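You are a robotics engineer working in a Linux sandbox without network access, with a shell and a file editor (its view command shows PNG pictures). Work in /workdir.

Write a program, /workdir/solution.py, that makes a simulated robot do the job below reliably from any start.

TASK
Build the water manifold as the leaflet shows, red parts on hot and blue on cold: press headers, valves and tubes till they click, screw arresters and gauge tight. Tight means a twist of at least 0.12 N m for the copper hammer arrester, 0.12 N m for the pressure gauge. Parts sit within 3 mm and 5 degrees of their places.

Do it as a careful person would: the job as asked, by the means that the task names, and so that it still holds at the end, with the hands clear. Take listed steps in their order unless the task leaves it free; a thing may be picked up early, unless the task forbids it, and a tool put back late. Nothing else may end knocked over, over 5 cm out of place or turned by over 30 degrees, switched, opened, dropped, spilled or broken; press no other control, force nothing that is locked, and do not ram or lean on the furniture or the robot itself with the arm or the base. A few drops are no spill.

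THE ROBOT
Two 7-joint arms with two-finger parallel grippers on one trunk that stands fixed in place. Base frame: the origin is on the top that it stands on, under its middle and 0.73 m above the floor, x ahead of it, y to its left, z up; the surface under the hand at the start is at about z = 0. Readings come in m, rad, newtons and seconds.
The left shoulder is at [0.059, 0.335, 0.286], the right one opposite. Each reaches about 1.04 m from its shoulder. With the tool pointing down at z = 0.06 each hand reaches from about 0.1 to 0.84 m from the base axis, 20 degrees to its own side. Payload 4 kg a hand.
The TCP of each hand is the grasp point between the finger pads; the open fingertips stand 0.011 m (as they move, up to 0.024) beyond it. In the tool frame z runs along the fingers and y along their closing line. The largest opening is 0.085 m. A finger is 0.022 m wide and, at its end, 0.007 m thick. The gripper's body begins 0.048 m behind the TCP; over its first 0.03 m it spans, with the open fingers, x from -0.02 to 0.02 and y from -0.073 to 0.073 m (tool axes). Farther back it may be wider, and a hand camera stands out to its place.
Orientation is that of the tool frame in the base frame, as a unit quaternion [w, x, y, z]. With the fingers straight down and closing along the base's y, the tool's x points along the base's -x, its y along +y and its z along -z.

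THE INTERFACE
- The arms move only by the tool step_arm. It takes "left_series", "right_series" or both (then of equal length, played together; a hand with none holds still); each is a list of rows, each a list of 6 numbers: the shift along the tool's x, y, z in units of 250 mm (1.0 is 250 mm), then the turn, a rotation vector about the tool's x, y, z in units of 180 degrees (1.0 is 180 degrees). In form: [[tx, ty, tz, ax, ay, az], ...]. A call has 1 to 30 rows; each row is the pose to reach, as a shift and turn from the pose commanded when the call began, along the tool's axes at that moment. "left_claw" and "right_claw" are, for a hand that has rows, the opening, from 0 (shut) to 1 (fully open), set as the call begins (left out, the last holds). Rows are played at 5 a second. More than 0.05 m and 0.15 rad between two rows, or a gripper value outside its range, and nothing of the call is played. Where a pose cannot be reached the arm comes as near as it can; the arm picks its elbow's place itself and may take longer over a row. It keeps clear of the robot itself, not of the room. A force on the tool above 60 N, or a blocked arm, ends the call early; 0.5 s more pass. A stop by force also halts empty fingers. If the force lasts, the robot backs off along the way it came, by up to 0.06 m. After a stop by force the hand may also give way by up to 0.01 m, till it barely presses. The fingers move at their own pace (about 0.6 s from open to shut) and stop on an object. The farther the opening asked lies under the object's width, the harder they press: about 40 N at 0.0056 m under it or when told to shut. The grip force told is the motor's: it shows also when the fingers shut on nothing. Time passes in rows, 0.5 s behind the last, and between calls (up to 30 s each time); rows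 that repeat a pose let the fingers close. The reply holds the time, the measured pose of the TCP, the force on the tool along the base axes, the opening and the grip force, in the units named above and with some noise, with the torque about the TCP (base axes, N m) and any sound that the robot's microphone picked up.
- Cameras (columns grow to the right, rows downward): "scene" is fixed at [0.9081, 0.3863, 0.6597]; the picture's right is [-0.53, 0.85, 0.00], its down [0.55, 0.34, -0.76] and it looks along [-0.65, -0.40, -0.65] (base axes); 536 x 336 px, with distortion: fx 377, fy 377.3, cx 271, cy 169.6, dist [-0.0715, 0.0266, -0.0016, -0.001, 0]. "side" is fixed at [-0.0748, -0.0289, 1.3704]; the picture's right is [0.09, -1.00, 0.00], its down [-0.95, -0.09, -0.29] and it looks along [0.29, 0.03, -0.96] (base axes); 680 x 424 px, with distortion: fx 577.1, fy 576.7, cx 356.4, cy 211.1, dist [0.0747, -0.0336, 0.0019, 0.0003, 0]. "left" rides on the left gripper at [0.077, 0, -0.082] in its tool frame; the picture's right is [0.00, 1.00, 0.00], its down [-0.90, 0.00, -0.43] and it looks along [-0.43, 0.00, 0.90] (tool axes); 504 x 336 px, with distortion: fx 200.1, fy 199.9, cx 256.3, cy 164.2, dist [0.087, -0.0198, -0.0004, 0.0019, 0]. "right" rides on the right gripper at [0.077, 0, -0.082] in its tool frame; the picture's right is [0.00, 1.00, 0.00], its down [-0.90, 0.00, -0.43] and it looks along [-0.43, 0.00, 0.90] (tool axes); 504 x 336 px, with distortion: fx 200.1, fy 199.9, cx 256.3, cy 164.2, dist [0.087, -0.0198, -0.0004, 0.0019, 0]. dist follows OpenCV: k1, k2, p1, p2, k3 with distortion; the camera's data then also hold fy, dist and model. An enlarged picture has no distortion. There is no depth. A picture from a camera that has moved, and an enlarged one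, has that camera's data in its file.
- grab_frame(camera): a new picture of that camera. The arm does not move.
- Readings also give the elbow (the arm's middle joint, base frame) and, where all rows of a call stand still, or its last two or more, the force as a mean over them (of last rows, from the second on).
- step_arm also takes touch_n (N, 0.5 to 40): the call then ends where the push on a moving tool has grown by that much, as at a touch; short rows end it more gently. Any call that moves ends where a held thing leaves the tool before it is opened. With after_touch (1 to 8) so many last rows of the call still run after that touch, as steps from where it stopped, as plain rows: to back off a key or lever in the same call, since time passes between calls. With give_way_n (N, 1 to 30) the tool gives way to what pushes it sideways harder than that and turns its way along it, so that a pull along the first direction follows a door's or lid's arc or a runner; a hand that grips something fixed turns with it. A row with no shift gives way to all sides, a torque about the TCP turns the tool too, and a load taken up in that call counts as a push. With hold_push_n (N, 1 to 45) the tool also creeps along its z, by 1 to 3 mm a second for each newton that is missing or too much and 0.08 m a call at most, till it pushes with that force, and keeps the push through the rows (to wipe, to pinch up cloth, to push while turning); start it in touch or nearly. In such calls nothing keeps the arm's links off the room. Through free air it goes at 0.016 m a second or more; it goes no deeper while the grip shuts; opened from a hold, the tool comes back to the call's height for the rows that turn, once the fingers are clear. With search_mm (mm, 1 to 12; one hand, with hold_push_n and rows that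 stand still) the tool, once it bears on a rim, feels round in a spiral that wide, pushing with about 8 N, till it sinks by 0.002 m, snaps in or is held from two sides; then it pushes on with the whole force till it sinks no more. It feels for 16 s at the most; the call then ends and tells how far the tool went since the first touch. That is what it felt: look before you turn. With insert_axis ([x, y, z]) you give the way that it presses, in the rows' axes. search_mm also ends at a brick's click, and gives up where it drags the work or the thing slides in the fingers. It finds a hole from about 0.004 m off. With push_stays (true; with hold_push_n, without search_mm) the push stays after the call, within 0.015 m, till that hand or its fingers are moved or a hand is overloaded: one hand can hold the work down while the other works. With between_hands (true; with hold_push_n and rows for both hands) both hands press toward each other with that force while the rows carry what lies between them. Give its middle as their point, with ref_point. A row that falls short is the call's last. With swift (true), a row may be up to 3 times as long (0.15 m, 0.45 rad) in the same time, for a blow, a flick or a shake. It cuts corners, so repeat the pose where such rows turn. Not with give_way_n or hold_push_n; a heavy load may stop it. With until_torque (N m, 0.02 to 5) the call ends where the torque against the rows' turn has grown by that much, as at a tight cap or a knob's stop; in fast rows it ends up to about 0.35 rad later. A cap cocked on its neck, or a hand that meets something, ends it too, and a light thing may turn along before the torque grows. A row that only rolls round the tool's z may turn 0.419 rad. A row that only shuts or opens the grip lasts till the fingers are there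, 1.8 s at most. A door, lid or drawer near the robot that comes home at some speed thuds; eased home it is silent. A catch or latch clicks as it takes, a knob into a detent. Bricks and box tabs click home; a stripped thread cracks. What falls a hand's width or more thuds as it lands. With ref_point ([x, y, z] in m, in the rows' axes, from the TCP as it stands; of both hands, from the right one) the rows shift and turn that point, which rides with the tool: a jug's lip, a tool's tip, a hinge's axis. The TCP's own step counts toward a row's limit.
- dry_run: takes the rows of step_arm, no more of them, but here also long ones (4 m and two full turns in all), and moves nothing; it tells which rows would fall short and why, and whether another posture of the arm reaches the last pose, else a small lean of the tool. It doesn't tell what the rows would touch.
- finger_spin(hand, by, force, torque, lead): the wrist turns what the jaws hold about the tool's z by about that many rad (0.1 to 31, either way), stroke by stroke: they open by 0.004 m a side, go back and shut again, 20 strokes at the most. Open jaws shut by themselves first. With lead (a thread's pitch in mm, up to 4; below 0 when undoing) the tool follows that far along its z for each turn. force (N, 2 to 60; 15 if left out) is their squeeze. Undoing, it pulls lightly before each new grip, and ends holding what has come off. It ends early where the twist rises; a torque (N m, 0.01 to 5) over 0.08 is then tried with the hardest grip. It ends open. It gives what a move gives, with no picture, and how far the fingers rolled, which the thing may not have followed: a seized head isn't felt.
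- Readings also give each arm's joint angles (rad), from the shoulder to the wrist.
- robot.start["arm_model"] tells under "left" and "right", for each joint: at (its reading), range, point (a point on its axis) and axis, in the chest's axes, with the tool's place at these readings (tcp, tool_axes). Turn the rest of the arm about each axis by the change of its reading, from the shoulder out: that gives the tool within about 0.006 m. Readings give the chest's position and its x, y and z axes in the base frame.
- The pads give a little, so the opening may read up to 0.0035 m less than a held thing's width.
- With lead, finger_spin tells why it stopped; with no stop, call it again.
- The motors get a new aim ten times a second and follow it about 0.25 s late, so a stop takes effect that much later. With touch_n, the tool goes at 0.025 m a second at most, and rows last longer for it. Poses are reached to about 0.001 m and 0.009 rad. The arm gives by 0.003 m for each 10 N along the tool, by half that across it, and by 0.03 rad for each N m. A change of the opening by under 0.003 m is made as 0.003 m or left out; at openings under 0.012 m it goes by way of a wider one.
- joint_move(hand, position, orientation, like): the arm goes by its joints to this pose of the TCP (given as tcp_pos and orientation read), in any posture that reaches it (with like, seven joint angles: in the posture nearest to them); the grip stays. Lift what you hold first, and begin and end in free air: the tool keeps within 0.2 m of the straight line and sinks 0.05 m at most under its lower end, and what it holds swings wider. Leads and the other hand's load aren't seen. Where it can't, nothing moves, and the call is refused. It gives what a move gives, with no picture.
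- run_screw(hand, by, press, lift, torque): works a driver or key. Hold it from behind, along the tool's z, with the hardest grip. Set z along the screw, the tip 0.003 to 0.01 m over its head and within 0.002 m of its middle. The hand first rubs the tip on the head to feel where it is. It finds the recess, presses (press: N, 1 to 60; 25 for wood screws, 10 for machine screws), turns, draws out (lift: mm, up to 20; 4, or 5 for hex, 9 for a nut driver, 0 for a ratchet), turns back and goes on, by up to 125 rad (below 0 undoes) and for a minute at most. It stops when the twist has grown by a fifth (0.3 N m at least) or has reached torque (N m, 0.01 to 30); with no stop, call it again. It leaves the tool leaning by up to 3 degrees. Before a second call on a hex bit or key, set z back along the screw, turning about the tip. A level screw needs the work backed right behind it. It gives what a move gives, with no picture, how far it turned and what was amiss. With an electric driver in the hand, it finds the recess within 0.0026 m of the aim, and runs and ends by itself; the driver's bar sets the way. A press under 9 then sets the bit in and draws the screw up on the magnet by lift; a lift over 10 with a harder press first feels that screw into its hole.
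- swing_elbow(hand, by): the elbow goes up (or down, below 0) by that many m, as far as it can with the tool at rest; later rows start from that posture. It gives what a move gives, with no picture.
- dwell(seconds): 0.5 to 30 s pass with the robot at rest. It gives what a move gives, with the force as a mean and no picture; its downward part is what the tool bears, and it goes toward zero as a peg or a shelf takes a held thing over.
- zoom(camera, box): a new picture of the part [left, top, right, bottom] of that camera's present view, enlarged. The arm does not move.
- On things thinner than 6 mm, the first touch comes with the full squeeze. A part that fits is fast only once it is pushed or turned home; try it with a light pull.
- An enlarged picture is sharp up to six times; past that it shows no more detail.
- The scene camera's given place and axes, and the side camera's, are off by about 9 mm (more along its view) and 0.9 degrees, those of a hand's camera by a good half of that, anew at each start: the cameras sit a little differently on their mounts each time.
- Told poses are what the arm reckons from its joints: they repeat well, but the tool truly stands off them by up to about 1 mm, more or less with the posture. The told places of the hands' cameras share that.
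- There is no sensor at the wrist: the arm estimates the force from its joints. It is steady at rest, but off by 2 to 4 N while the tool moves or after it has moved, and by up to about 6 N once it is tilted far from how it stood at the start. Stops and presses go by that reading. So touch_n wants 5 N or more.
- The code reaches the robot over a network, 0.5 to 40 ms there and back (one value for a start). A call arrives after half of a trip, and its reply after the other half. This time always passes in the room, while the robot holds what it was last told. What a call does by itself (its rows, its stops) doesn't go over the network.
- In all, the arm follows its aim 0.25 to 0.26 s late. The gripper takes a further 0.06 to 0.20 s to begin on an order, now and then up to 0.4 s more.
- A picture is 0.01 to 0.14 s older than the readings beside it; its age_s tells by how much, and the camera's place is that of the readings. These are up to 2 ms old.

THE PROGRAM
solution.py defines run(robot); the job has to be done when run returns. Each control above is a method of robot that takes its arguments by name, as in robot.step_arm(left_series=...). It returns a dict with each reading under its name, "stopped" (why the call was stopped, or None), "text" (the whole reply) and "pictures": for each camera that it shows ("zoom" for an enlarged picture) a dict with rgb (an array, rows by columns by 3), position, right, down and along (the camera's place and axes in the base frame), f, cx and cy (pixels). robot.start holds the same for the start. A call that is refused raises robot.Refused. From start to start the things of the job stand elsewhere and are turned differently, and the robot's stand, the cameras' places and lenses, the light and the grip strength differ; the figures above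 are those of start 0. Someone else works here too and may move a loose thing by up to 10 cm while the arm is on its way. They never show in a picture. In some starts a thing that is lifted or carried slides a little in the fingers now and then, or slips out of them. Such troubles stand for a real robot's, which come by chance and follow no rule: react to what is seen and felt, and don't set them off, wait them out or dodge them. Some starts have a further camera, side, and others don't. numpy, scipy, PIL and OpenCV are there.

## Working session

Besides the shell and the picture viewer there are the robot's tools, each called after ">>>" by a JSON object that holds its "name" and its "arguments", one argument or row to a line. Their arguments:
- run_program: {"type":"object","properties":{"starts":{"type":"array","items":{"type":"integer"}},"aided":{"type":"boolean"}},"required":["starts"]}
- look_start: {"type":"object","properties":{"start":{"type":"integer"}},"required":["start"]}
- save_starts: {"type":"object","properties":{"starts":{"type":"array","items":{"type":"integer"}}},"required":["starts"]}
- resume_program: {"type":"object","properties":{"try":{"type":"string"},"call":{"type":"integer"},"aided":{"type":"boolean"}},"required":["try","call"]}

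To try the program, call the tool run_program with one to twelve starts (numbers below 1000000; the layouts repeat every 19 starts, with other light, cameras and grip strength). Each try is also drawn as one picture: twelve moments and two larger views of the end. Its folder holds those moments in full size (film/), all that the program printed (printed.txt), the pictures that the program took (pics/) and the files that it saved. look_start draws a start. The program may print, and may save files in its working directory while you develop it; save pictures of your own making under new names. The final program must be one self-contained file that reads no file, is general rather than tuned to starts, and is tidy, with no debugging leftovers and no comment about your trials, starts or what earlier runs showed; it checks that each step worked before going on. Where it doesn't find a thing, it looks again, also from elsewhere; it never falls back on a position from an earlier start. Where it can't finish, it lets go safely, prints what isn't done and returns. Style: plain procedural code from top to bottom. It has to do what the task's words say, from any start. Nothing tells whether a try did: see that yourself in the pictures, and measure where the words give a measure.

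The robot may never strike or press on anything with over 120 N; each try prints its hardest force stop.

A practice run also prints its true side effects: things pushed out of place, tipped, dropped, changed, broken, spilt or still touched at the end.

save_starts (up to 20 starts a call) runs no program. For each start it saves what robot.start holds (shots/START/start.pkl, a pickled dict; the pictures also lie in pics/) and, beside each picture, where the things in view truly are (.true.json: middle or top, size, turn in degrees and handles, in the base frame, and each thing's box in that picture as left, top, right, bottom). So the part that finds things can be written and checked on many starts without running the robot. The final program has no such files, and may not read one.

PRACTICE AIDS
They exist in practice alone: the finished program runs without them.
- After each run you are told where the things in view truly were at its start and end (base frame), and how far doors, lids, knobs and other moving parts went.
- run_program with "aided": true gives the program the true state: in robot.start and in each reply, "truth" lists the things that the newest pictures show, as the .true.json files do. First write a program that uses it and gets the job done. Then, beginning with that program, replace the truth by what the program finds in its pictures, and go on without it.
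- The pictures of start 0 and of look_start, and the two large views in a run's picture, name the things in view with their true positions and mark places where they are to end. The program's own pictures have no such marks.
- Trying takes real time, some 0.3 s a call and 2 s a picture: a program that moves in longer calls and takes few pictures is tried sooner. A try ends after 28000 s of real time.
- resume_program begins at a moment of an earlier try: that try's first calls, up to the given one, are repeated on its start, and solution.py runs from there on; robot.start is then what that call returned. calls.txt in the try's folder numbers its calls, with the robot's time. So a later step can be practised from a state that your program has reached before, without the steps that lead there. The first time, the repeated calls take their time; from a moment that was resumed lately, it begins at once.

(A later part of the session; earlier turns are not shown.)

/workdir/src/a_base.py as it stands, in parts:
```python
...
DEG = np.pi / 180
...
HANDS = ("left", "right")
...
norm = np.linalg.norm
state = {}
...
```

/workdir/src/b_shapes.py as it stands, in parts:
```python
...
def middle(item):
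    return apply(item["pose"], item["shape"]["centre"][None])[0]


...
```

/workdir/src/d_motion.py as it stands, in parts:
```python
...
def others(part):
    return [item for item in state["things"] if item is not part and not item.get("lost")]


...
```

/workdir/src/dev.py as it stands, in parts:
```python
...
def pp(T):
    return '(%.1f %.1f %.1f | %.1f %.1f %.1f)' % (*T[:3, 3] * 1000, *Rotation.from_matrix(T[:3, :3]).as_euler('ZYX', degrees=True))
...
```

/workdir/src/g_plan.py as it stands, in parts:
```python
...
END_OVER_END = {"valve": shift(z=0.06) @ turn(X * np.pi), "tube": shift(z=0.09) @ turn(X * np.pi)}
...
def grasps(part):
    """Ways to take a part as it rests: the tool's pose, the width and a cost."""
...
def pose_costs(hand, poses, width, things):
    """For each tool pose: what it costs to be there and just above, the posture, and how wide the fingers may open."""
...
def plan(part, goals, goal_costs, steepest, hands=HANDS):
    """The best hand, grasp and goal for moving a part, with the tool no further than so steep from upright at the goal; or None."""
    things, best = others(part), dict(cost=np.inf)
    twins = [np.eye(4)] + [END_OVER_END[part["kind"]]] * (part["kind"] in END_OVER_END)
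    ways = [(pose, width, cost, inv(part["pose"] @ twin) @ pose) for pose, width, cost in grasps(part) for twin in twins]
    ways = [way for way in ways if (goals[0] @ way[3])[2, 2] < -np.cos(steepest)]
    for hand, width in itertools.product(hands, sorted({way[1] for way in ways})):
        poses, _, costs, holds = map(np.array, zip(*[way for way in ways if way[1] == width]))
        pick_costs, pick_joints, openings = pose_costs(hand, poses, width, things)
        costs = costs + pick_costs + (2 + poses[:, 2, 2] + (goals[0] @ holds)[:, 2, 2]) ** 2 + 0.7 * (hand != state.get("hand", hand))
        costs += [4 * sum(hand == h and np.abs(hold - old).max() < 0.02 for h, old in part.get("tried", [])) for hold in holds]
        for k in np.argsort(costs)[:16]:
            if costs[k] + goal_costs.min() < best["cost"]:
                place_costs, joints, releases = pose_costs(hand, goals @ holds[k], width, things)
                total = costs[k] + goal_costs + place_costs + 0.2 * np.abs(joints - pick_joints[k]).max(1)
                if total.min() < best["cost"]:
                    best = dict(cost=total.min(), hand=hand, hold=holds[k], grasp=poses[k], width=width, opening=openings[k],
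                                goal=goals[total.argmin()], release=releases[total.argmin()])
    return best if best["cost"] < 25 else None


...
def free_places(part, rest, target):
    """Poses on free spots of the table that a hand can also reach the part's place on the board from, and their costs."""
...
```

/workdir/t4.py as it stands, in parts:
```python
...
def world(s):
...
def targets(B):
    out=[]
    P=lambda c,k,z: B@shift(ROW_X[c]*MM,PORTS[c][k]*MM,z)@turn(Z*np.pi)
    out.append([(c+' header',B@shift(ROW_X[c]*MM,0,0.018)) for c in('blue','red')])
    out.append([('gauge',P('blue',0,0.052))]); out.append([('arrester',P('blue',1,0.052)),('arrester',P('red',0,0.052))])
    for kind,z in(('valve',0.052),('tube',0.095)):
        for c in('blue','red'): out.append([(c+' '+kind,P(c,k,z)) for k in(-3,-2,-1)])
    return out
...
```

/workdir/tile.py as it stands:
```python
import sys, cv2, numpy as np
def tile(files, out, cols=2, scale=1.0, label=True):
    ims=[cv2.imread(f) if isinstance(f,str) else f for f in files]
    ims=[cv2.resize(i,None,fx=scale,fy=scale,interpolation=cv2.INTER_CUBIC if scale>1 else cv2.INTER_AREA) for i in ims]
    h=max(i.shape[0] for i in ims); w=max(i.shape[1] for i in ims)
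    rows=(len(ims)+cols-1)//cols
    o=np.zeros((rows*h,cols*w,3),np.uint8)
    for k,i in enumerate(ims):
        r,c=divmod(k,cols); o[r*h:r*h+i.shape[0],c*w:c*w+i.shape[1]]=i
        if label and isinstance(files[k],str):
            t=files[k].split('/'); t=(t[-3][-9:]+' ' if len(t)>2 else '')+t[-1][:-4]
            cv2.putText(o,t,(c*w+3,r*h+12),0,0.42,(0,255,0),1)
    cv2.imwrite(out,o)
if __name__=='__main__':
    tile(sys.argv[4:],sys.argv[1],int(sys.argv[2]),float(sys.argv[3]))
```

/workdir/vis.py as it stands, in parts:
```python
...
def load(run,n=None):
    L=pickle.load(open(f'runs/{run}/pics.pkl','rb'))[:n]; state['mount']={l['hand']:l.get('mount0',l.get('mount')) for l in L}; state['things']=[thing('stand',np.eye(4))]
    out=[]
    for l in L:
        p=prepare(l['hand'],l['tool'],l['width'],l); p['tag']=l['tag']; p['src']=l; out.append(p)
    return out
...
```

```bash
cd /workdir; cat src/e_vision.py src/f_find.py; cat exp/e7.py vis.py
```

```text
# ---------------------------------------------------------------- seeing

def ramp(value, low, high):
    return np.clip((value - low) / (high - low), 0, 1)


def colour_maps(rgb):
    """How well each pixel fits each material, after balancing the colours on the grey of the table."""
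    pixels = rgb.reshape(-1, 3)[::7] + 1
    grey = np.ones(3)
    for tolerance in (0.3, 0.15):
        balanced = pixels / grey
        pale = (np.ptp(balanced, axis=1) < tolerance * balanced.max(1)) & (pixels.max(1) > 70)
        if pale.mean() > 0.03:
            grey = np.median(pixels[pale] / pixels[pale].mean(1, keepdims=True), axis=0)
    level = np.percentile(pixels[pale].mean(1), 60) if pale.mean() > 0.03 else 160
    hue, saturation, value = cv2.split(cv2.cvtColor((rgb / (grey * level)).astype(np.float32), cv2.COLOR_RGB2HSV))
    hue = np.where(hue > 300, hue - 360, hue)
    lit = ramp(value, 0.08, 0.2)
    around = cv2.resize(cv2.medianBlur((value[::6, ::6] * 120).clip(0, 255).astype(np.uint8), 21), value.shape[::-1]) / 120
    white = ramp(value / np.maximum(around, 0.9), 1.03, 1.15) * ramp(saturation, 0.25, 0.12)
    return dict(red=ramp(hue, -30, -18) * ramp(hue, 15, 9) * ramp(saturation, 0.25, 0.45) * lit,
                copper=ramp(hue, 7, 13) * ramp(hue, 34, 28) * ramp(saturation, 0.3, 0.55) * lit,
                brass=ramp(hue, 24, 31) * ramp(hue, 68, 58) * ramp(saturation, 0.35, 0.65) * lit,
                wood=ramp(hue, 20, 28) * ramp(hue, 62, 52) * ramp(saturation, 0.12, 0.22) * ramp(saturation, 0.85, 0.65),
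                blue=ramp(hue, 190, 205) * ramp(hue, 255, 240) * ramp(saturation, 0.2, 0.4) * lit,
                dark=ramp(value, 0.7, 0.45) * ramp(saturation * value, 0.2, 0.1),
                white=white, dim=1 - white)


def prepare(hand, tool_pose, width, shot):
    rgb = cv2.GaussianBlur(shot["rgb"].astype(np.float32), (0, 0), 0.8)
    picture = dict(hand=hand, tool=tool_pose, rgb=rgb, f=shot["f"], centre=np.array([shot["cx"], shot["cy"]]),
                   size=np.array(rgb.shape[1::-1]), colours=colour_maps(rgb), fingers=gripper_thing(tool_pose, width))
    picture.update(raw=shot["rgb"], cx=shot["cx"], cy=shot["cy"], width=width)  #dev
    covered = np.zeros(rgb.shape[:2], np.uint8)
    for piece in picture["fingers"]["shape"]["solids"]:
        outline = cv2.convexHull(project(picture, apply(tool_pose, piece["points"])).astype(np.int32))
        cv2.fillConvexPoly(covered, outline, 1)
    picture["free"] = np.pad(covered[1:-1, 1:-1] == 0, 1)
    return picture


def take(hand, box):
    shot = call("zoom", camera=hand, box=[int(v) for v in box])["pictures"]["zoom"]
    keep(hand, shot)  #dev
    return prepare(hand, tool(hand), float(reading(hand, "gripper_width")), shot)


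def take_of(hand, points):
    """An enlarged picture that holds the points."""
    lens = state["robot"].start["pictures"][hand]
    local = apply(inv(tool(hand) @ state["mount"][hand]), points)
    flat = np.clip(local[:, :2] / np.maximum(local[:, 2:], 0.02), -1.3, 1.3)
    square = (flat ** 2).sum(1, keepdims=True)
    pixels = flat * (1 + lens["dist"][0] * square + lens["dist"][1] * square ** 2) * lens["f"] + [lens["cx"], lens["cy"]]
    size = np.array(lens["rgb"].shape[1::-1])
    half = size / 2 * np.clip(((np.ptp(pixels, axis=0) + 30) / size).max(), 0.2, 1)
    centre = np.clip((pixels.max(0) + pixels.min(0)) / 2, half, size - half)
    return take(hand, np.r_[centre - half, centre + half].round())


def camera(picture):
    return picture["tool"] @ state["mount"][picture["hand"]]


def project(picture, points):
    pose = camera(picture)
    local = (points - pose[:3, 3]) @ pose[:3, :3]
    return local[..., :2] / np.maximum(local[..., 2:], 0.005) * picture["f"] + picture["centre"]


def pixel_index(picture, points):
    pixels = np.clip(project(picture, points) + 0.5, 0, picture["size"] - 1).astype(int)
    return pixels[..., 1], pixels[..., 0]


def first_hit(origin, rays, things):
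    """For each ray, in lengths of the ray, where it first meets one of the things, and the colour there."""
    depth, colour = np.full(len(rays), np.inf), np.full(len(rays), "", object)
    unit = rays / norm(rays, axis=1, keepdims=True)
    for item in things:
        start, local = apply(inv(item["pose"]), origin[None])[0], unit @ item["pose"][:3, :3]
        for piece in item["shape"]["solids"]:
            to_centre = piece["centre"] - start
            near = np.flatnonzero(to_centre @ to_centre - (local @ to_centre) ** 2 < piece["half"] @ piece["half"])
            if len(near):
                slope = local[near] @ piece["planes"][:, :3].T + 1e-12
                reach = -(piece["planes"][:, :3] @ start + piece["planes"][:, 3]) / slope
                enter, leave = np.where(slope < 0, reach, 0).max(1), np.where(slope > 0, reach, np.inf).min(1)
                hit = (enter < leave) & (enter < depth[near]) & (enter > 0)
                depth[near[hit]], colour[near[hit]] = enter[hit], piece["colour"] or "other"
    return depth / norm(rays, axis=1), colour


def in_sight(picture, points, things):
    eye = camera(picture)[:3, 3]
    return picture["free"][pixel_index(picture, points)] & (first_hit(eye, points - eye, things)[0] > 0.98)


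def likeness(name, poses, pictures, things=(), thin=1):
    """How well the colours in the pictures fit a thing at each of the poses, from 0 to 1."""
    model = SHAPES[name]
    points, normals, colours = model["points"][::thin], model["normals"][::thin], model["colours"][::thin]
    centres = apply(poses, model["centre"][None])[:, 0]
    groups = (colours[:, None] == np.unique(colours)).astype(np.float32)
    match, seen = np.zeros((2, len(poses), groups.shape[1]))
    for picture in pictures:
        pixels = project(picture, centres)
        near = np.flatnonzero((np.abs(pixels - picture["size"] / 2) < picture["size"] / 2 + 3 * model["radius"] * picture["f"]).all(1))
        eye = camera(picture)[:3, 3]
        near = near[first_hit(eye, centres[near] - eye, things)[0] > 0.9]
        rows, columns = pixel_index(picture, apply(poses[near], points))
        towards = np.einsum("nji,nj->ni", poses[near, :3, :3], eye - centres[near])
        weight = np.maximum(towards @ normals.T, 0) / norm(towards, axis=1, keepdims=True) ** 3 * picture["free"][rows, columns]
        value = np.zeros(weight.shape)
        for colour in np.unique(colours):
            value[:, colours == colour] = picture["colours"][colour][rows[:, colours == colour], columns[:, colours == colour]]
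        match[near] += (weight * value) @ groups
        seen[near] += weight @ groups
    doubt = 0.1 * seen.mean(1, keepdims=True) + 1
    return np.exp(np.log((match + 0.3 * doubt) / (seen + doubt) + 0.03).mean(1)) * (seen.sum(1) > 0)


def outline_edges(picture, item, others, reach):
    """Find in the picture the edges along a thing's outline: its points, their outward normals and how far off each is."""
    pose = camera(picture)
    eye, points, normals = pose[:3, 3], [], []
    for piece in item["shape"]["solids"]:
        if piece["sharp"]:
            corners = apply(item["pose"], piece["points"])
            corners = corners[cv2.convexHull(project(picture, corners).astype(np.float32), returnPoints=False)[:, 0]]
            sides = np.roll(corners, -1, 0) - corners
            marks = np.r_[0, np.cumsum(norm(sides, axis=1))]
            at = np.arange(0, marks[-1], 0.0015 + marks[-1] / 300)
            k = np.searchsorted(marks, at, "right") - 1
            points.append(corners[k] + sides[k] * ((at - marks[k]) / np.diff(marks)[k])[:, None])
            normal = np.cross(sides[k], points[-1] - eye)
            normals.append(normal / norm(normal, axis=1, keepdims=True) * np.sign((normal * (points[-1] - corners.mean(0))).sum(1))[:, None])
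    points, normals = np.concatenate(points), np.concatenate(normals)
    keep = (np.abs(project(picture, points) - picture["size"] / 2) < picture["size"] / 2 - 5).all(1)
    points, normals = points[keep], normals[keep]
    if not len(points):
        return points, normals, np.zeros(0)
    scene = [item, picture["fingers"]] + others
    inner_depth, inner = first_hit(eye, points - 0.0003 * normals - eye, scene)
    outer_depth, outer = first_hit(eye, points + 0.0012 * normals - eye, scene)
    slack = 0.005 / norm(points - eye, axis=1)
    keep = (inner_depth > 1 - slack) & (outer_depth > 1 - slack / 2) & (inner != outer)
    points, normals, inner = points[keep], normals[keep], inner[keep]
    if not len(points):
        return points, normals, np.zeros(0)
    pixel = np.median(norm(points - eye, axis=1)) / picture["f"]
    offsets = np.arange(-int(2 * reach / pixel) - 5, int(2 * reach / pixel) + 6) * pixel / 2
    line = project(picture, points[:, None] + offsets[:, None] * normals[:, None]).astype(np.float32)
    values = cv2.remap(picture["rgb"], line[..., 0], line[..., 1], cv2.INTER_LINEAR)
    contrast = norm(values[:, 4:] - values[:, :-4], axis=2)
    for colour in set(inner) & set(picture["colours"]):
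        mine = inner == colour
        fits = cv2.remap(picture["colours"][colour].astype(np.float32), line[mine, :, 0], line[mine, :, 1], cv2.INTER_LINEAR)
        contrast[mine] *= 0.5 + np.clip(cv2.blur(fits[:, :-4] - fits[:, 4:], (5, 1)), -0.2, 0.5)
    offsets = offsets[2:-2]
    best = (contrast * np.exp(-0.5 * (offsets / (reach + pixel)) ** 2))[:, 1:-1].argmax(1) + 1
    before, peak, after = (contrast[np.arange(len(best)), best + k] for k in (-1, 0, 1))
    refined = offsets[best] + pixel / 2 * np.clip((after - before) / np.maximum(4 * peak - 2 * before - 2 * after, 1e-6), -1, 1)
    return points, normals, np.where(peak > 5, refined, np.nan)


def twist(frame, values):
    return frame @ shift(*values[:3]) @ turn(values[3:]) @ inv(frame)


ON_TABLE = np.array([5 * MM, 5 * MM, 0.02 * MM, 0.02 * DEG, 0.02 * DEG, 10 * DEG])
MOUNT_DOUBT = np.array([4 * MM] * 3 + [1 * DEG] * 3)


def fit(items, pictures, freedom=ON_TABLE, axes=np.eye(4), reaches=(4, 2.5, 1.5, 1, 1), calibrate=False):
    """Move things till their outlines lie on the edges in the pictures; with calibrate, the cameras on their mounts too.
    The freedom tells how far they may be off along and about the axes. Returns the share of each outline that was found."""
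    frames = [shift(*middle(item) - axes[:3, 3]) @ axes for item in items]
    starts, mounts = [item["pose"] for item in items], dict(state["mount"])
    doubt = np.concatenate([freedom] * len(items) + [MOUNT_DOUBT * (1 if calibrate else 1e-4)] * 2)
    values = np.zeros(len(doubt))
    for reach in np.array(reaches) * MM:
        rows, errors, weights, found = [np.zeros((0, len(values)))], [[]], [[]], [[] for _ in items]
        pairs = [(picture, k, item) for picture in pictures for k, item in enumerate(items)]
        for picture, k, item in pairs + [(picture, None, picture["fingers"]) for picture in pictures if calibrate]:
            near = [other for other in others(item) if k is not None and
                    norm(middle(other) - middle(item)) < other["shape"]["radius"] + item["shape"]["radius"] + 0.08]
            points, normals, offsets = outline_edges(picture, item, near, reach if k is not None else min(reach, 0.004))
            eye = camera(picture)
            pixel = norm(points - eye[:3, 3], axis=1) / picture["f"]
            row, m = np.zeros((len(points), len(values))), len(items) + HANDS.index(picture["hand"])
            moved = [(m, eye, -1)]
            if k is not None:
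                moved.append((k, frames[k], 1))
                found[k] += list(np.abs(offsets) < 0.0005 + pixel)
            for column, frame, sign in moved:
                lever = np.cross(points - frame[:3, 3], normals)
                row[:, 6 * column:6 * column + 6] = sign * np.c_[normals @ frame[:3, :3], lever @ frame[:3, :3]]
            good = np.isfinite(offsets)
            rows.append(row[good])
            errors.append(offsets[good])
            weights.append(min(1, 30 / max(len(points), 1)) / (0.0002 + 0.4 * pixel[good]) ** 2)
        rows, errors, weights = np.concatenate(rows), np.concatenate(errors), np.concatenate(weights)
        change = np.zeros(len(values))
        for scale in (1, 0.6, 0.4, 0.3):
            robust = weights / (1 + ((errors - rows @ change) / (scale * reach + 0.0001)) ** 2) ** 2
            change = np.linalg.solve(rows.T @ (rows * robust[:, None]) + np.diag(doubt ** -2), rows.T @ (robust * errors) - values / doubt ** 2)
        values += change
        for k, item in enumerate(items):
            item["pose"] = twist(frames[k], values[6 * k:6 * k + 6]) @ starts[k]
        for hand, correction in zip(HANDS, values[-12:].reshape(2, 6)):
            state["mount"][hand] = mounts[hand] @ twist(np.eye(4), correction) if calibrate else mounts[hand]
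    return [np.sum(hits) / (len(hits) + 5) for hits in found]


# ---------------------------------------------------------------- finding things

def resting(name, *turns):
    """A thing turned from upright and set down with its middle over the origin."""
    pose = np.linalg.multi_dot([turn(t) for t in turns] + [np.eye(4), np.eye(4)])
    centre = apply(pose, SHAPES[name]["centre"][None] * [0, 0, 1])[0]
    return shift(-centre[0], -centre[1], -apply(pose, SHAPES[name]["corners"])[:, 2].min()) @ pose


def rests(name):
    """The ways in which a thing may rest, upright first."""
    lie = Y * 90 * DEG
    others = {"header": [[lie], [-lie]], "valve": [[X * -17 * DEG, lie, Z * 90 * DEG]], "arrester": [[lie]], "tube": [[lie]]}
    return [resting(name, *turns) for turns in [[]] + others.get(name.split()[-1], [])]


ROUND = ("gauge", "arrester", "tube")
# A point by which each thing is first spotted, and its colour (None: the thing's own red or blue).
MARKS = {"board": ((-43, 107, 25), "red"), "rack": ((0, 0, 80), None), "header": ((0, 0, 42), "copper"), "gauge": ((0, 0, 48), "white"),
         "valve": ((0, 0, 30), "brass"), "arrester": ((0, 0, 55), "copper"), "tube": ((0, 0, 45), None)}


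def overlap(name, poses, things):
    points = np.r_[SHAPES[name]["points"][::4], [piece["centre"] for piece in SHAPES[name]["solids"]]]
    return clearance(place_balls(poses, np.c_[points, np.zeros(len(points))]), things) < -0.004


def marked_spots(name, height, pictures, spots, things):
    """The places at this height over the spots where the pictures agree on the colour of a thing's mark."""
    cells = spots + height * Z
    strength = np.array([p["colours"][MARKS[name.split()[-1]][1] or name.split()[0]][pixel_index(p, cells)] for p in pictures])
    keep = np.flatnonzero((strength * [p["free"][pixel_index(p, cells)] for p in pictures]).max(0) > 0.5)
    keep = keep[clearance(np.c_[cells[keep], np.zeros(len(keep))][:, None], things) > 0.003]
    seen = np.array([in_sight(p, cells[keep], things) for p in pictures])
    agreed = (strength[:, keep] * seen).sum(0) / (seen.sum(0) + 0.3)
    return cells[keep[np.argsort(-agreed)[:min((agreed > 0.35).sum(), 1500)]]]


def search(name, pictures, spots, things):
    """The likeliest poses of a thing whose mark is over one of the spots, clear of the known things, the best first."""
    model, kind = SHAPES[name], name.split()[-1]
    mark = np.add(MARKS[kind][0], Y * PORTS[name.split()[0]][-2] if kind == "header" else 0) * MM
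    poses = []
    for k, rest in enumerate(rests(name)):
        point = apply(rest, mark[None])[0]
        cells = marked_spots(name, point[2], pictures, spots, things)
        count = 1 if k == 0 and kind in ROUND else int(12 + 600 * model["radius"])
        poses.append(np.tile(yaws(count) @ shift(*-point) @ rest, (len(cells), 1, 1)))
        poses[-1][:, :3, 3] += np.repeat(cells, count, axis=0)
    poses = np.concatenate(poses)
    for thin, count in ((15, 5000), (3, 2000)):
        scores = [likeness(name, poses[i:i + 20000], pictures, things, thin) for i in range(0, len(poses), 20000)]
        poses = poses[np.argsort(-np.concatenate(scores + [[]]))[:count]]
    poses = poses[~overlap(name, poses, things)]
    found = []
    while len(poses) and len(found) < 10:
        found.append(polish(name, poses[0], pictures, things))
        ends = apply(poses, model["centre"] + 0.6 * model["radius"] * (Z[None] if kind in ROUND else np.eye(3)))
        poses = poses[norm(ends - ends[0], axis=2).max(1) > 0.02]
    return sorted(found, key=lambda pair: -pair[0])


def polish(name, pose, pictures, things):
    for size in (0.003, 0.002, 0.001):
        frame = shift(*apply(pose, SHAPES[name]["centre"][None])[0])
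        trials = np.array([twist(frame, [x * size, y * size, 0, 0, 0, a * size / SHAPES[name]["radius"]]) @ pose
                           for x, y, a in itertools.product((0, -1, 1), repeat=3)])
        scores = likeness(name, trials, pictures, things)
        pose = trials[scores.argmax()]
    return scores.max(), pose


def detect(name, count, pictures, spots):
    """Up to so many new things of this name, each borne out by both its colours and its outline."""
    rated = []
    for score, pose in search(name, pictures, spots, others(None))[:count + 5]:
        if score > 0.4:
            item = thing(name, pose)
            rated.append((score * fit([item], pictures, reaches=(4, 2, 1))[0], item))
    found = []
    for rating, item in sorted(rated, key=lambda pair: -pair[0]):
        if len(found) < count and rating > 0.33 and not overlap(name, item["pose"][None], others(None) + found)[0]:
            found.append(item)
            log("found", name, rating, pp(item["pose"]))  #dev
    return found


def grid(low, high, spacing=0.005):
    return np.array([(x, y, 0.0) for x in np.arange(low[0], high[0], spacing) for y in np.arange(low[1], high[1], spacing)])


def table_spots(spacing=0.005):
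    """Points on the bare table top round the board."""
    spots = apply(state["board"]["pose"], grid(*TABLE, spacing))
    fixed = [item for item in state["things"] if not item.get("loose")]
    return spots[clearance(np.c_[spots + 0.012 * Z, np.zeros(len(spots))][:, None], fixed) > 0]


def view(hand, point, distance, used):
    """Look at a point from above, facing otherwise than in the used poses. Returns the pictures, none if it can't be done."""
    turns = np.concatenate([yaws(18) @ turn(Y * pitch * DEG) @ DOWN for pitch in (0, -15, -30)])
    eyes = turns @ state["mount"][hand]
    poses = turns.copy()
    poses[:, :3, 3] = point - distance * eyes[:, :3, :3] @ [0, -0.26, 0.966] - eyes[:, :3, 3]
    joints, cost = postures(hand, poses)
    cost = (cost + 0.3 * np.abs(joints - reading(hand, "joint angles")).max(-1)).min(1) + 8 * (1 + poses[:, 2, 2])
    cost += sum(np.maximum(poses[:, :3, 0] @ pose[:3, 0], 0) for pose in used)
    cost[clearance(place_balls(poses, gripper_balls(0.085)), others(None)) < 0.035] = np.inf
    if cost.min() > 8:
        return []
    try:
        park(HANDS[hand == "left"])
        travel(hand, poses[cost.argmin()])
    except Trouble:
        return []
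    used.append(poses[cost.argmin()])
    return [take(hand, (0, 0, 290, 193)), take(hand, (214, 0, 504, 193))]


def find_board():
    """Look for the board from high up, keeping above all that may stand on the table."""
    unknown = dict(pose=np.eye(4), shape=shape(block((150, 900), (-900, 900), (0, 280))))
    pictures = []
    for hand, y in (("left", 0.05), ("left", 0.4), ("left", 0.22), ("right", -0.2), ("left", 0.65), ("right", -0.5)):
        state["things"].append(unknown)
        pictures += view(hand, np.array([0.3, y, 0]), 0.5, [p["tool"] for p in pictures])
        state["things"].pop()
        for score, pose in search("board", pictures, grid((0.05, -0.7), (0.65, 0.9)), others(None))[:1] if pictures else ():
            board = thing("board", pose)
            log("board", score, pp(pose))  #dev
            if score > 0.7 and fit([board], pictures, reaches=(12, 8, 5, 3))[0] > 0.3:
                return board
    raise Trouble("the board was not found")


def look_round(distance, places):
    """Pictures of places round the board (x, y in its frame), each by the hand on that side, else by the other."""
    pictures, left_over = [], []
    for hand in HANDS:
        used = []
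        for x, y in left_over + [(x, y * SIDE[hand]) for x, y in places]:
            more = view(hand, apply(state["board"]["pose"], np.array([[x, y, 0]]))[0], distance, used)
            left_over = left_over + [(x, y)] * (not more and hand == "left")
            pictures += more
        pictures.append(take(hand, (60, 130, 444, 336)))
    return pictures


def survey():
    """Find all the things, and from the same pictures how the hand cameras sit on their mounts."""
    state["board"] = board = find_board()
    state["things"] += [board, thing("leaflet", board["pose"] @ LEAFLET_PLACE), thing("neighbours", board["pose"])]
    unknown = dict(pose=board["pose"], shape=shape(block((-300, 400), (-500, 400), (0, 105))))
    wanted = {"red rack": 1, "blue rack": 1, "arrester": 2, "blue header": 1, "red header": 1, "red valve": 3, "blue valve": 3, "gauge": 1}
    pictures, found = [], [board]
    for distance, places in ((0.36, ((0, 0.05), (0.2, 0.28), (-0.18, 0.3), (-0.12, 0.1), (0.12, 0.1))),
                             (0.3, ((0.26, 0.35), (0.17, 0.15), (0, 0.38), (-0.25, 0.38), (-0.22, 0.15)))):
        state["things"].append(unknown)
        pictures += look_round(distance, places)
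        state["things"].pop()
        fit(found, pictures, reaches=(12, 8, 5, 3, 2, 1.5), calibrate=True)
        for name in wanted:
            for item in detect(name, wanted[name], pictures, table_spots()):
                item["loose"] = item["kind"] != "rack"
                state["things"].append(item)
                found.append(item)
                wanted[name] -= 1
        shares = fit(found, pictures, reaches=(2.5, 1.5, 1), calibrate=True)
        log("survey", np.round(shares, 2), pp(board["pose"]), [pp(state["mount"][h]) for h in HANDS], wanted)  #dev
        if not any(wanted.values()):
            break
    for rack in [item for item in found if item["kind"] == "rack"]:
        rack["shape"] = SHAPES["rack"]
        state["things"] += [dict(thing(rack["name"].replace("rack", "tube"), rack["pose"] @ shift(x * MM, 0, 0.006)), loose=True)
                            for x in RACK_SLOTS]


def take(hand, box, tag=''):
    p = call("zoom", camera=hand, box=list(box))["pictures"]["zoom"]
    PICS.append(dict(hand=hand, tool=tool(hand), f=p['f'], cx=p['cx'], cy=p['cy'], width=float(reading(hand, 'gripper_width')), raw=p['rgb'], tag=tag, mount0=state['mount'][hand]))
def view(hand, point, dist, headings, pitches=(0, 15, 30)):
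    poses = []
    for pitch in pitches:
        for a in headings:
            R = turn(Z * a * DEG) @ turn(Y * -pitch * DEG) @ DOWN
            ray = (R @ state['mount'][hand])[:3, :3] @ [0, -0.26, 0.966]
            poses.append(shift(*(point - dist * ray - (R @ state['mount'][hand])[:3, 3])) @ R)
    poses = np.array(poses)
    q, c = postures(hand, poses)
    c = (c + 0.3 * np.abs(q - reading(hand, 'joint angles')).max(-1)).min(1) + 1.5 * np.arccos(-poses[:, 2, 2].clip(-1, 1))
    c[clearance(place_balls(poses, gripper_balls(0.085)), obstacles(hand)) < 0.035] = np.inf
    if not np.isfinite(c.min()):
        log('no view', hand, point); return False
    travel(hand, poses[c.argmin()]); log('view', hand, point, pp(poses[c.argmin()]), c.min())
    return True
def run(robot):
    state.update(robot=robot, readings=dict(robot.start), aim={}, things=[thing('stand', np.eye(4))], mount={})
    for h in HANDS:
        p = robot.start['pictures'][h]; C = shift(*p['position']); C[:3, :3] = Rotation.from_matrix(np.c_[p['right'], p['down'], p['along']]).as_matrix()
        state['mount'][h] = inv(tool(h)) @ C
    yb = [t['centre'][1] for t in robot.start['truth'] if t['name'] == 'red tube'][0] - 0.315
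    B = shift(0.285, yb)
    try:
        state['things'].append(dict(pose=np.eye(4), shape=shape(block((0, 800), (-800, 900), (0, 120)))))
        state['things'].append(dict(pose=np.eye(4), shape=shape(block((560, 800), (-800, 900), (0, 270)))))
        park('right')
        view('left', np.array([0.28, 0.2, 0]), 0.5, range(0, 360, 30)); take('left', (0, 0, 504, 336), 'first'); take('left', (0, 0, 290, 193), 'first'); take('left', (214, 0, 504, 193), 'first')
        state['things'] = state['things'][:2] + [thing('leaflet', B @ LEAFLET_PLACE), thing('neighbours', B)]
        for h in HANDS:
            s = SIDE[h]
            for x, y, d, a in ((0, 0.05, 0.24, 180), (0, 0.08, 0.3, 270), (-0.16, 0.2, 0.38, 180), (0, 0.08, 0.3, 90), (0.15, 0.22, 0.38, 180), (0, 0.08, 0.36, 0)):
                if view(h, apply(B, np.array([[x, y * s, 0]]))[0], d, range(a - 30, a + 31, 15)):
                    take(h, (0, 0, 290, 193), 'survey'); take(h, (214, 0, 504, 193), 'survey')
            take(h, (60, 110, 444, 336), 'fingers')
            park(h)
    finally:
        dump()
import pickle,sys,glob,os
os.chdir('/workdir')
for f in sorted(glob.glob('src/[a-g]_*.py'))+['src/dev.py']: exec(compile(open(f).read(),f,'exec'))
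from tile import tile
from truths import truth
def load(run,n=None):
    L=pickle.load(open(f'runs/{run}/pics.pkl','rb'))[:n]; state['mount']={l['hand']:l.get('mount0',l.get('mount')) for l in L}; state['things']=[thing('stand',np.eye(4))]
    out=[]
    for l in L:
        p=prepare(l['hand'],l['tool'],l['width'],l); p['tag']=l['tag']; p['src']=l; out.append(p)
    return out
def draw(p,things=(),cls=False):
    im=np.ascontiguousarray(p['raw'][:,:,::-1])
    if cls:
        pal=dict(red=(0,0,255),copper=(0,110,255),brass=(0,255,255),wood=(0,120,0),blue=(255,0,0),dark=(120,0,120),white=(255,255,255))
        st=np.stack([p['colours'][k]*(0.6 if k in('table','wood') else 1) for k in pal],-1)
        im=(np.array(list(pal.values()))[st.argmax(-1)]*np.stack([p['colours'][k] for k in pal],-1).max(-1)[...,None]).astype(np.uint8)
    for t in things:
        for s in t['shape']['solids']:
            h=cv2.convexHull((project(p,apply(t['pose'],s['points'])).clip(-2000,2000)*16).astype(np.int32))
            cv2.polylines(im,[h],True,(0,255,0),1,cv2.LINE_AA,4)
    return im
```

```bash
cd /workdir; python - <<'E'
import re
s=open('src/g_plan.py').read()
s=s.replace('''twins = [np.eye(4)] + [END_OVER_END[part["kind"]]] * (part["kind"] in END_OVER_END)''','''twins = [np.eye(4)] + [flip for kind, flip in END_OVER_END.items() if kind == part["kind"]]''')
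open('src/g_plan.py','w').write(s)
E
cat truths.py | head -30; cat tile.py; timeout 550 python t4.py 0 1 2
```

```text
import json, glob, numpy as np
def truth(s):
    out={}
    for f in glob.glob(f'shots/{s}/pics/*.true.json'):
        for t in json.load(open(f))['things']:
            out[(t['name'],tuple(t['centre']))]=t
    return sorted(out.values(), key=lambda t:(t['name'],t['centre']))
if __name__=='__main__':
  ab={'hot water header':'H','cold water header':'C','copper hammer arrester':'A','pressure gauge':'G','blue handled valve':'bv','red handled valve':'rv','red tube':'rt','blue tube':'bt'}
  for s in range(19):
    T=truth(s)
    print(s,len(T),' '.join('%s(%d,%d%s|%d%s)'%(ab.get(t['name'],t['name']),t['centre'][0]*1000,t['centre'][1]*1000,(',%d'%(t['centre'][2]*1000)) if 'valve' in t['name'] else '',t['yaw'],'' if t['tilt'] in (0,90) else ' T%d'%t['tilt']) for t in T))
import sys, cv2, numpy as np
def tile(files, out, cols=2, scale=1.0, label=True):
    ims=[cv2.imread(f) if isinstance(f,str) else f for f in files]
    ims=[cv2.resize(i,None,fx=scale,fy=scale,interpolation=cv2.INTER_CUBIC if scale>1 else cv2.INTER_AREA) for i in ims]
    h=max(i.shape[0] for i in ims); w=max(i.shape[1] for i in ims)
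    rows=(len(ims)+cols-1)//cols
    o=np.zeros((rows*h,cols*w,3),np.uint8)
    for k,i in enumerate(ims):
        r,c=divmod(k,cols); o[r*h:r*h+i.shape[0],c*w:c*w+i.shape[1]]=i
        if label and isinstance(files[k],str):
            t=files[k].split('/'); t=(t[-3][-9:]+' ' if len(t)>2 else '')+t[-1][:-4]
            cv2.putText(o,t,(c*w+3,r*h+12),0,0.42,(0,255,0),1)
    cv2.imwrite(out,o)
if __name__=='__main__':
    tile(sys.argv[4:],sys.argv[1],int(sys.argv[2]),float(sys.argv[3]))
[[ 0.    -0.     1.    -0.03 ]
 [ 0.956  0.292  0.    -0.   ]
 [-0.292  0.956  0.     0.013]
 [ 0.     0.     0.     1.   ]]
0 bh:L1 rh:L0 gg:L0 aa:R2>R0 aa:R2>R0 bv:R8>R1 bv:R2>R1 bv:R2>R1 rv:R8~R8~R8~R8~ rv:L3>L1 rv:L8~L8~L8~L8~ rv:L2>L1 rv:NONE bt:L0 bt:L1 bt:L0 rt:R2 rt:L1 rt:L0 12s
1 bh:L0 rh:L1 gg:L0 aa:R3>R0 aa:R2>R0 bv:L3>L1 bv:L3>L0 bv:R3>R0 rv:L3>R4 rv:R2>R0 rv:L3>L0 bt:L0 bt:L1 bt:L0 rt:R2 rt:L1 rt:L0 9s
2 bh:R1 rh:R0 gg:R0 aa:R0 aa:L7>L0 bv:L2>L1 bv:L2>L1 bv:L2>L1 rv:NONE rv:L2>L1 rv:NONE rv:L2>L0 rv:NONE bt:L0 bt:L1 bt:L0 rt:R2 rt:L1 rt:L0 8s
```

View /workdir/start0/pics/000_scene.png

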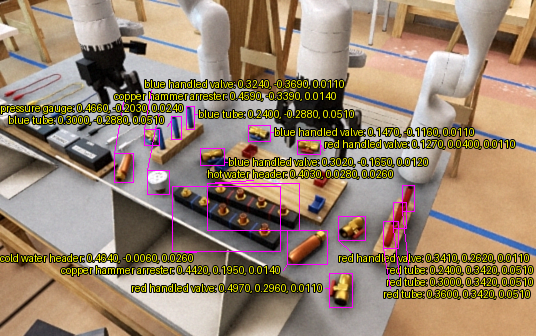

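```bash
cd /workdir; cat > t5.py <<'E'
exec(open('/workdir/t4.py').read().split("if __name__")[0])
s=int(sys.argv[1]); B=world(s)
for st in targets(B)[:4]:
    for name,tg in st:
        parts=[p for p in state['things'] if p.get('name')==name and p.get('loose')]
        p=min(parts,key=lambda p:norm(middle(p)-tg[:3,3])); p['pose']=tg; p['loose']=False
for p in [p for p in state['things'] if p.get('name')=='red valve']:
    tg=targets(B)[4][0][1]
    print(pp(p['pose']))
    G=grasps(p); 
    for hand in HANDS:
        g=[w for w in G if w[1]<0.05]
        c,j,o=pose_costs(hand,np.array([w[0] for w in g]),g[0][1],others(p))
        print(hand,len(g),np.round(c,1))
    P,C=free_places(p,np.eye(4),tg); print([ (P[k][:2,3].round(2),round(C[k],1)) for k in range(0,len(P),18)])
    m=plan(p,P,C,72*DEG); print(m and (m['cost'],pp(m['goal']@m['hold'])))
E
python t5.py 0; python t5.py 2
```

```text
(114.4 67.9 12.6 | 13.0 17.0 90.0)
left 26 [inf inf inf inf inf inf inf inf inf inf inf inf inf inf inf inf inf inf inf inf inf inf inf inf inf inf]
right 26 [inf inf inf inf inf inf inf inf inf inf inf inf inf inf inf inf inf inf inf inf inf inf inf inf inf inf]
[(array([0.14, 0.04]), np.float64(0.6)), (array([ 0.14, -0.05]), np.float64(0.7)), (array([0.14, 0.13]), np.float64(0.9)), (array([ 0.14, -0.14]), np.float64(1.1)), (array([0.05, 0.13]), np.float64(1.2))]
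None
(310.7 266.1 12.6 | 71.0 17.0 90.0)
left 26 [inf inf inf inf inf inf inf inf inf inf inf inf 4.7 4.6 0.1 0.  0.1 0.  0.1 0.  0.2 0.  0.4 0.2 inf inf]
right 26 [inf inf inf inf inf inf inf inf 2.3 2.3 3.2 3.2 4.7 4.7 0.1 0.1 0.1 0.1 0.2 0.2 0.9 0.9 inf inf inf inf]
[(array([0.41, 0.25]), np.float64(1.1)), (array([0.44, 0.16]), np.float64(1.1)), (array([0.44, 0.07]), np.float64(1.2)), (array([0.14, 0.13]), np.float64(1.2)), (array([ 0.44, -0.02]), np.float64(1.3))]
(np.float64(2.027190192039775), '(420.7 248.1 42.2 | -153.0 -50.0 -180.0)')
(524.9 308.6 12.6 | -77.0 17.0 90.0)
left 26 [inf inf inf inf inf inf inf inf 0.  0.  0.  0.1 0.  0.1 0.  0.  0.4 0.4 0.5 0.5 2.9 5.3 inf inf inf inf]
right 26 [inf inf inf inf inf inf inf inf inf inf inf inf inf inf inf inf 0.1 0.1 0.1 0.1 0.2 2.5 inf inf inf inf]
[(array([0.44, 0.19]), np.float64(1.2)), (array([0.44, 0.1 ]), np.float64(1.2)), (array([0.47, 0.28]), np.float64(1.2)), (array([0.44, 0.01]), np.float64(1.3)), (array([0.14, 0.13]), np.float64(1.5))]
(np.float64(2.2542352787429345), '(441.9 172.1 35.5 | 93.0 -70.0 -180.0)')
(191.3 145.0 12.6 | -35.0 17.0 90.0)
left 26 [inf inf inf inf inf inf inf inf inf inf inf inf inf inf inf inf inf inf inf inf inf inf inf inf inf inf]
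right 26 [inf inf inf inf inf inf inf inf inf inf inf inf inf inf inf inf inf inf inf inf inf inf inf inf inf inf]
[(array([0.14, 0.07]), np.float64(0.7)), (array([ 0.14, -0.02]), np.float64(0.8)), (array([0.14, 0.16]), np.float64(0.9)), (array([ 0.14, -0.11]), np.float64(1.1)), (array([0.05, 0.13]), np.float64(1.2))]
None
(385.5 236.3 12.6 | 82.0 17.0 90.0)
left 26 [inf inf inf inf inf inf inf inf 1.1 1.1 0.2 0.  0.1 0.  0.1 0.  0.2 0.  0.2 inf inf inf inf inf inf inf]
right 26 [inf inf inf inf inf inf 0.1 0.1 0.1 0.1 0.1 0.1 0.1 0.1 0.4 0.4 inf inf inf inf inf inf inf inf inf inf]
[(array([0.41, 0.25]), np.float64(1.0)), (array([0.44, 0.16]), np.float64(1.0)), (array([0.44, 0.07]), np.float64(1.1)), (array([ 0.44, -0.02]), np.float64(1.2)), (array([0.14, 0.01]), np.float64(1.3))]
(np.float64(2.1000158753350764), '(446.6 145.4 38.8 | 113.0 -60.0 -180.0)')
(570.8 307.3 12.6 | -130.0 17.0 90.0)
left 26 [inf inf inf inf inf inf inf inf inf inf inf 0.  1.6 0.  0.  0.  0.1 0.1 0.3 0.3 0.6 0.5 0.6 0.6 0.7 inf]
right 26 [inf inf inf inf inf inf inf inf inf inf inf inf inf inf inf inf inf inf inf inf inf inf inf inf inf inf]
[(array([0.44, 0.13]), np.float64(1.2)), (array([0.44, 0.04]), np.float64(1.3)), (array([0.5 , 0.31]), np.float64(1.4)), (array([ 0.44, -0.05]), np.float64(1.5)), (array([0.59, 0.31]), np.float64(1.5))]
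(np.float64(2.288087291312803), '(428.1 112.1 35.5 | 87.0 -70.0 -180.0)')
```

```bash
cd /workdir; grep -n "finger_spin\|hold_push\|search_mm" old/*.py exp/*.py | cut -c1-220 | head -20; ls runs | tail -5; python - <<'E'
import pickle
d=pickle.load(open('shots/0/start.pkl','rb')); print([k for k in d]); print({k:(v if k!='rgb' else v.shape) for k,v in d['pictures']['left'].items()})
import json; print(json.load(open('shots/0/pics/000_scene.true.json'))['things'][0])
E
```

```text
old/dev0.py:20:    state['aim'][h]=None if A is None or r['stopped'] or 'hold_push_n' in kw else A@shift(*x[:3]*0.25)@turn(x[3:]*np.pi)
old/dev0.py:68:        r=show(h,tag+str(f),step(h,[[0]*6]*5,hold_push_n=f,**kw))
exp/e4.py:14:            short(step(h,[[0]*6]*8,hold_push_n=f),h,'push%d'%f)
exp/e4.py:22:    short(step(h,[[0]*6]*8,hold_push_n=10),h,'push'); tru('gauge')
exp/e4.py:24:        short(note(robot.finger_spin(hand=h,by=12,force=15,torque=0.2,lead=1.4)),h,'spin'); tru('gauge'); zoom_at(h,c+[0.08],0.045)
exp/e5.py:14:            if 'heard' in short(step(h,[[0]*6]*6,hold_push_n=f),h,'push%d'%f): break
exp/e5.py:31:        if 'heard' in short(step(h,[[0]*6]*6,hold_push_n=f),h,'push%d'%f): break
exp/e5.py:39:        if 'heard' in short(step(h,[[0]*6]*6,hold_push_n=f),h,'push%d'%f): break
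011_start15
011_start2
011_start24
011_start37
011_start4
['stopped', 'text', 'clock', 'left_tcp_pos', 'left_orientation', 'left_contact_force', 'left_moment', 'left_gripper_width', 'left_finger_force', 'left_joint angles', 'left_elbow', 'right_tcp_pos', 'right_orientation', 'right_contact_force', 'right_moment', 'right_gripper_width', 'right_finger_force', 'right_joint angles', 'right_elbow', 'chest position', 'chest axes', 'pictures', 'arm_model']
{'position': array([0.346 , 0.1802, 0.3423]), 'right': array([-3.e-04,  1.e+00, -1.e-04]), 'down': array([9.028e-01, 4.000e-04, 4.301e-01]), 'along': array([ 0.4301, -0.    , -0.9028]), 'f': 200.1, 'cx': 256.3, 'cy': 164.2, 'fy': 199.9, 'dist': array([ 0.087 , -0.0198, -0.0004,  0.0019,  0.    ]), 'model': 'radial', 'age_s': 0.082, 'rgb': (336, 504, 3)}
{'name': 'hot water header', 'centre': [0.403, 0.028, 0.026], 'size': [0.232, 0.03, 0.051], 'yaw': -85.0, 'tilt': 0, 'foot_top_z': [0.0, 0.051], 'box': [207, 183, 299, 230]}
```

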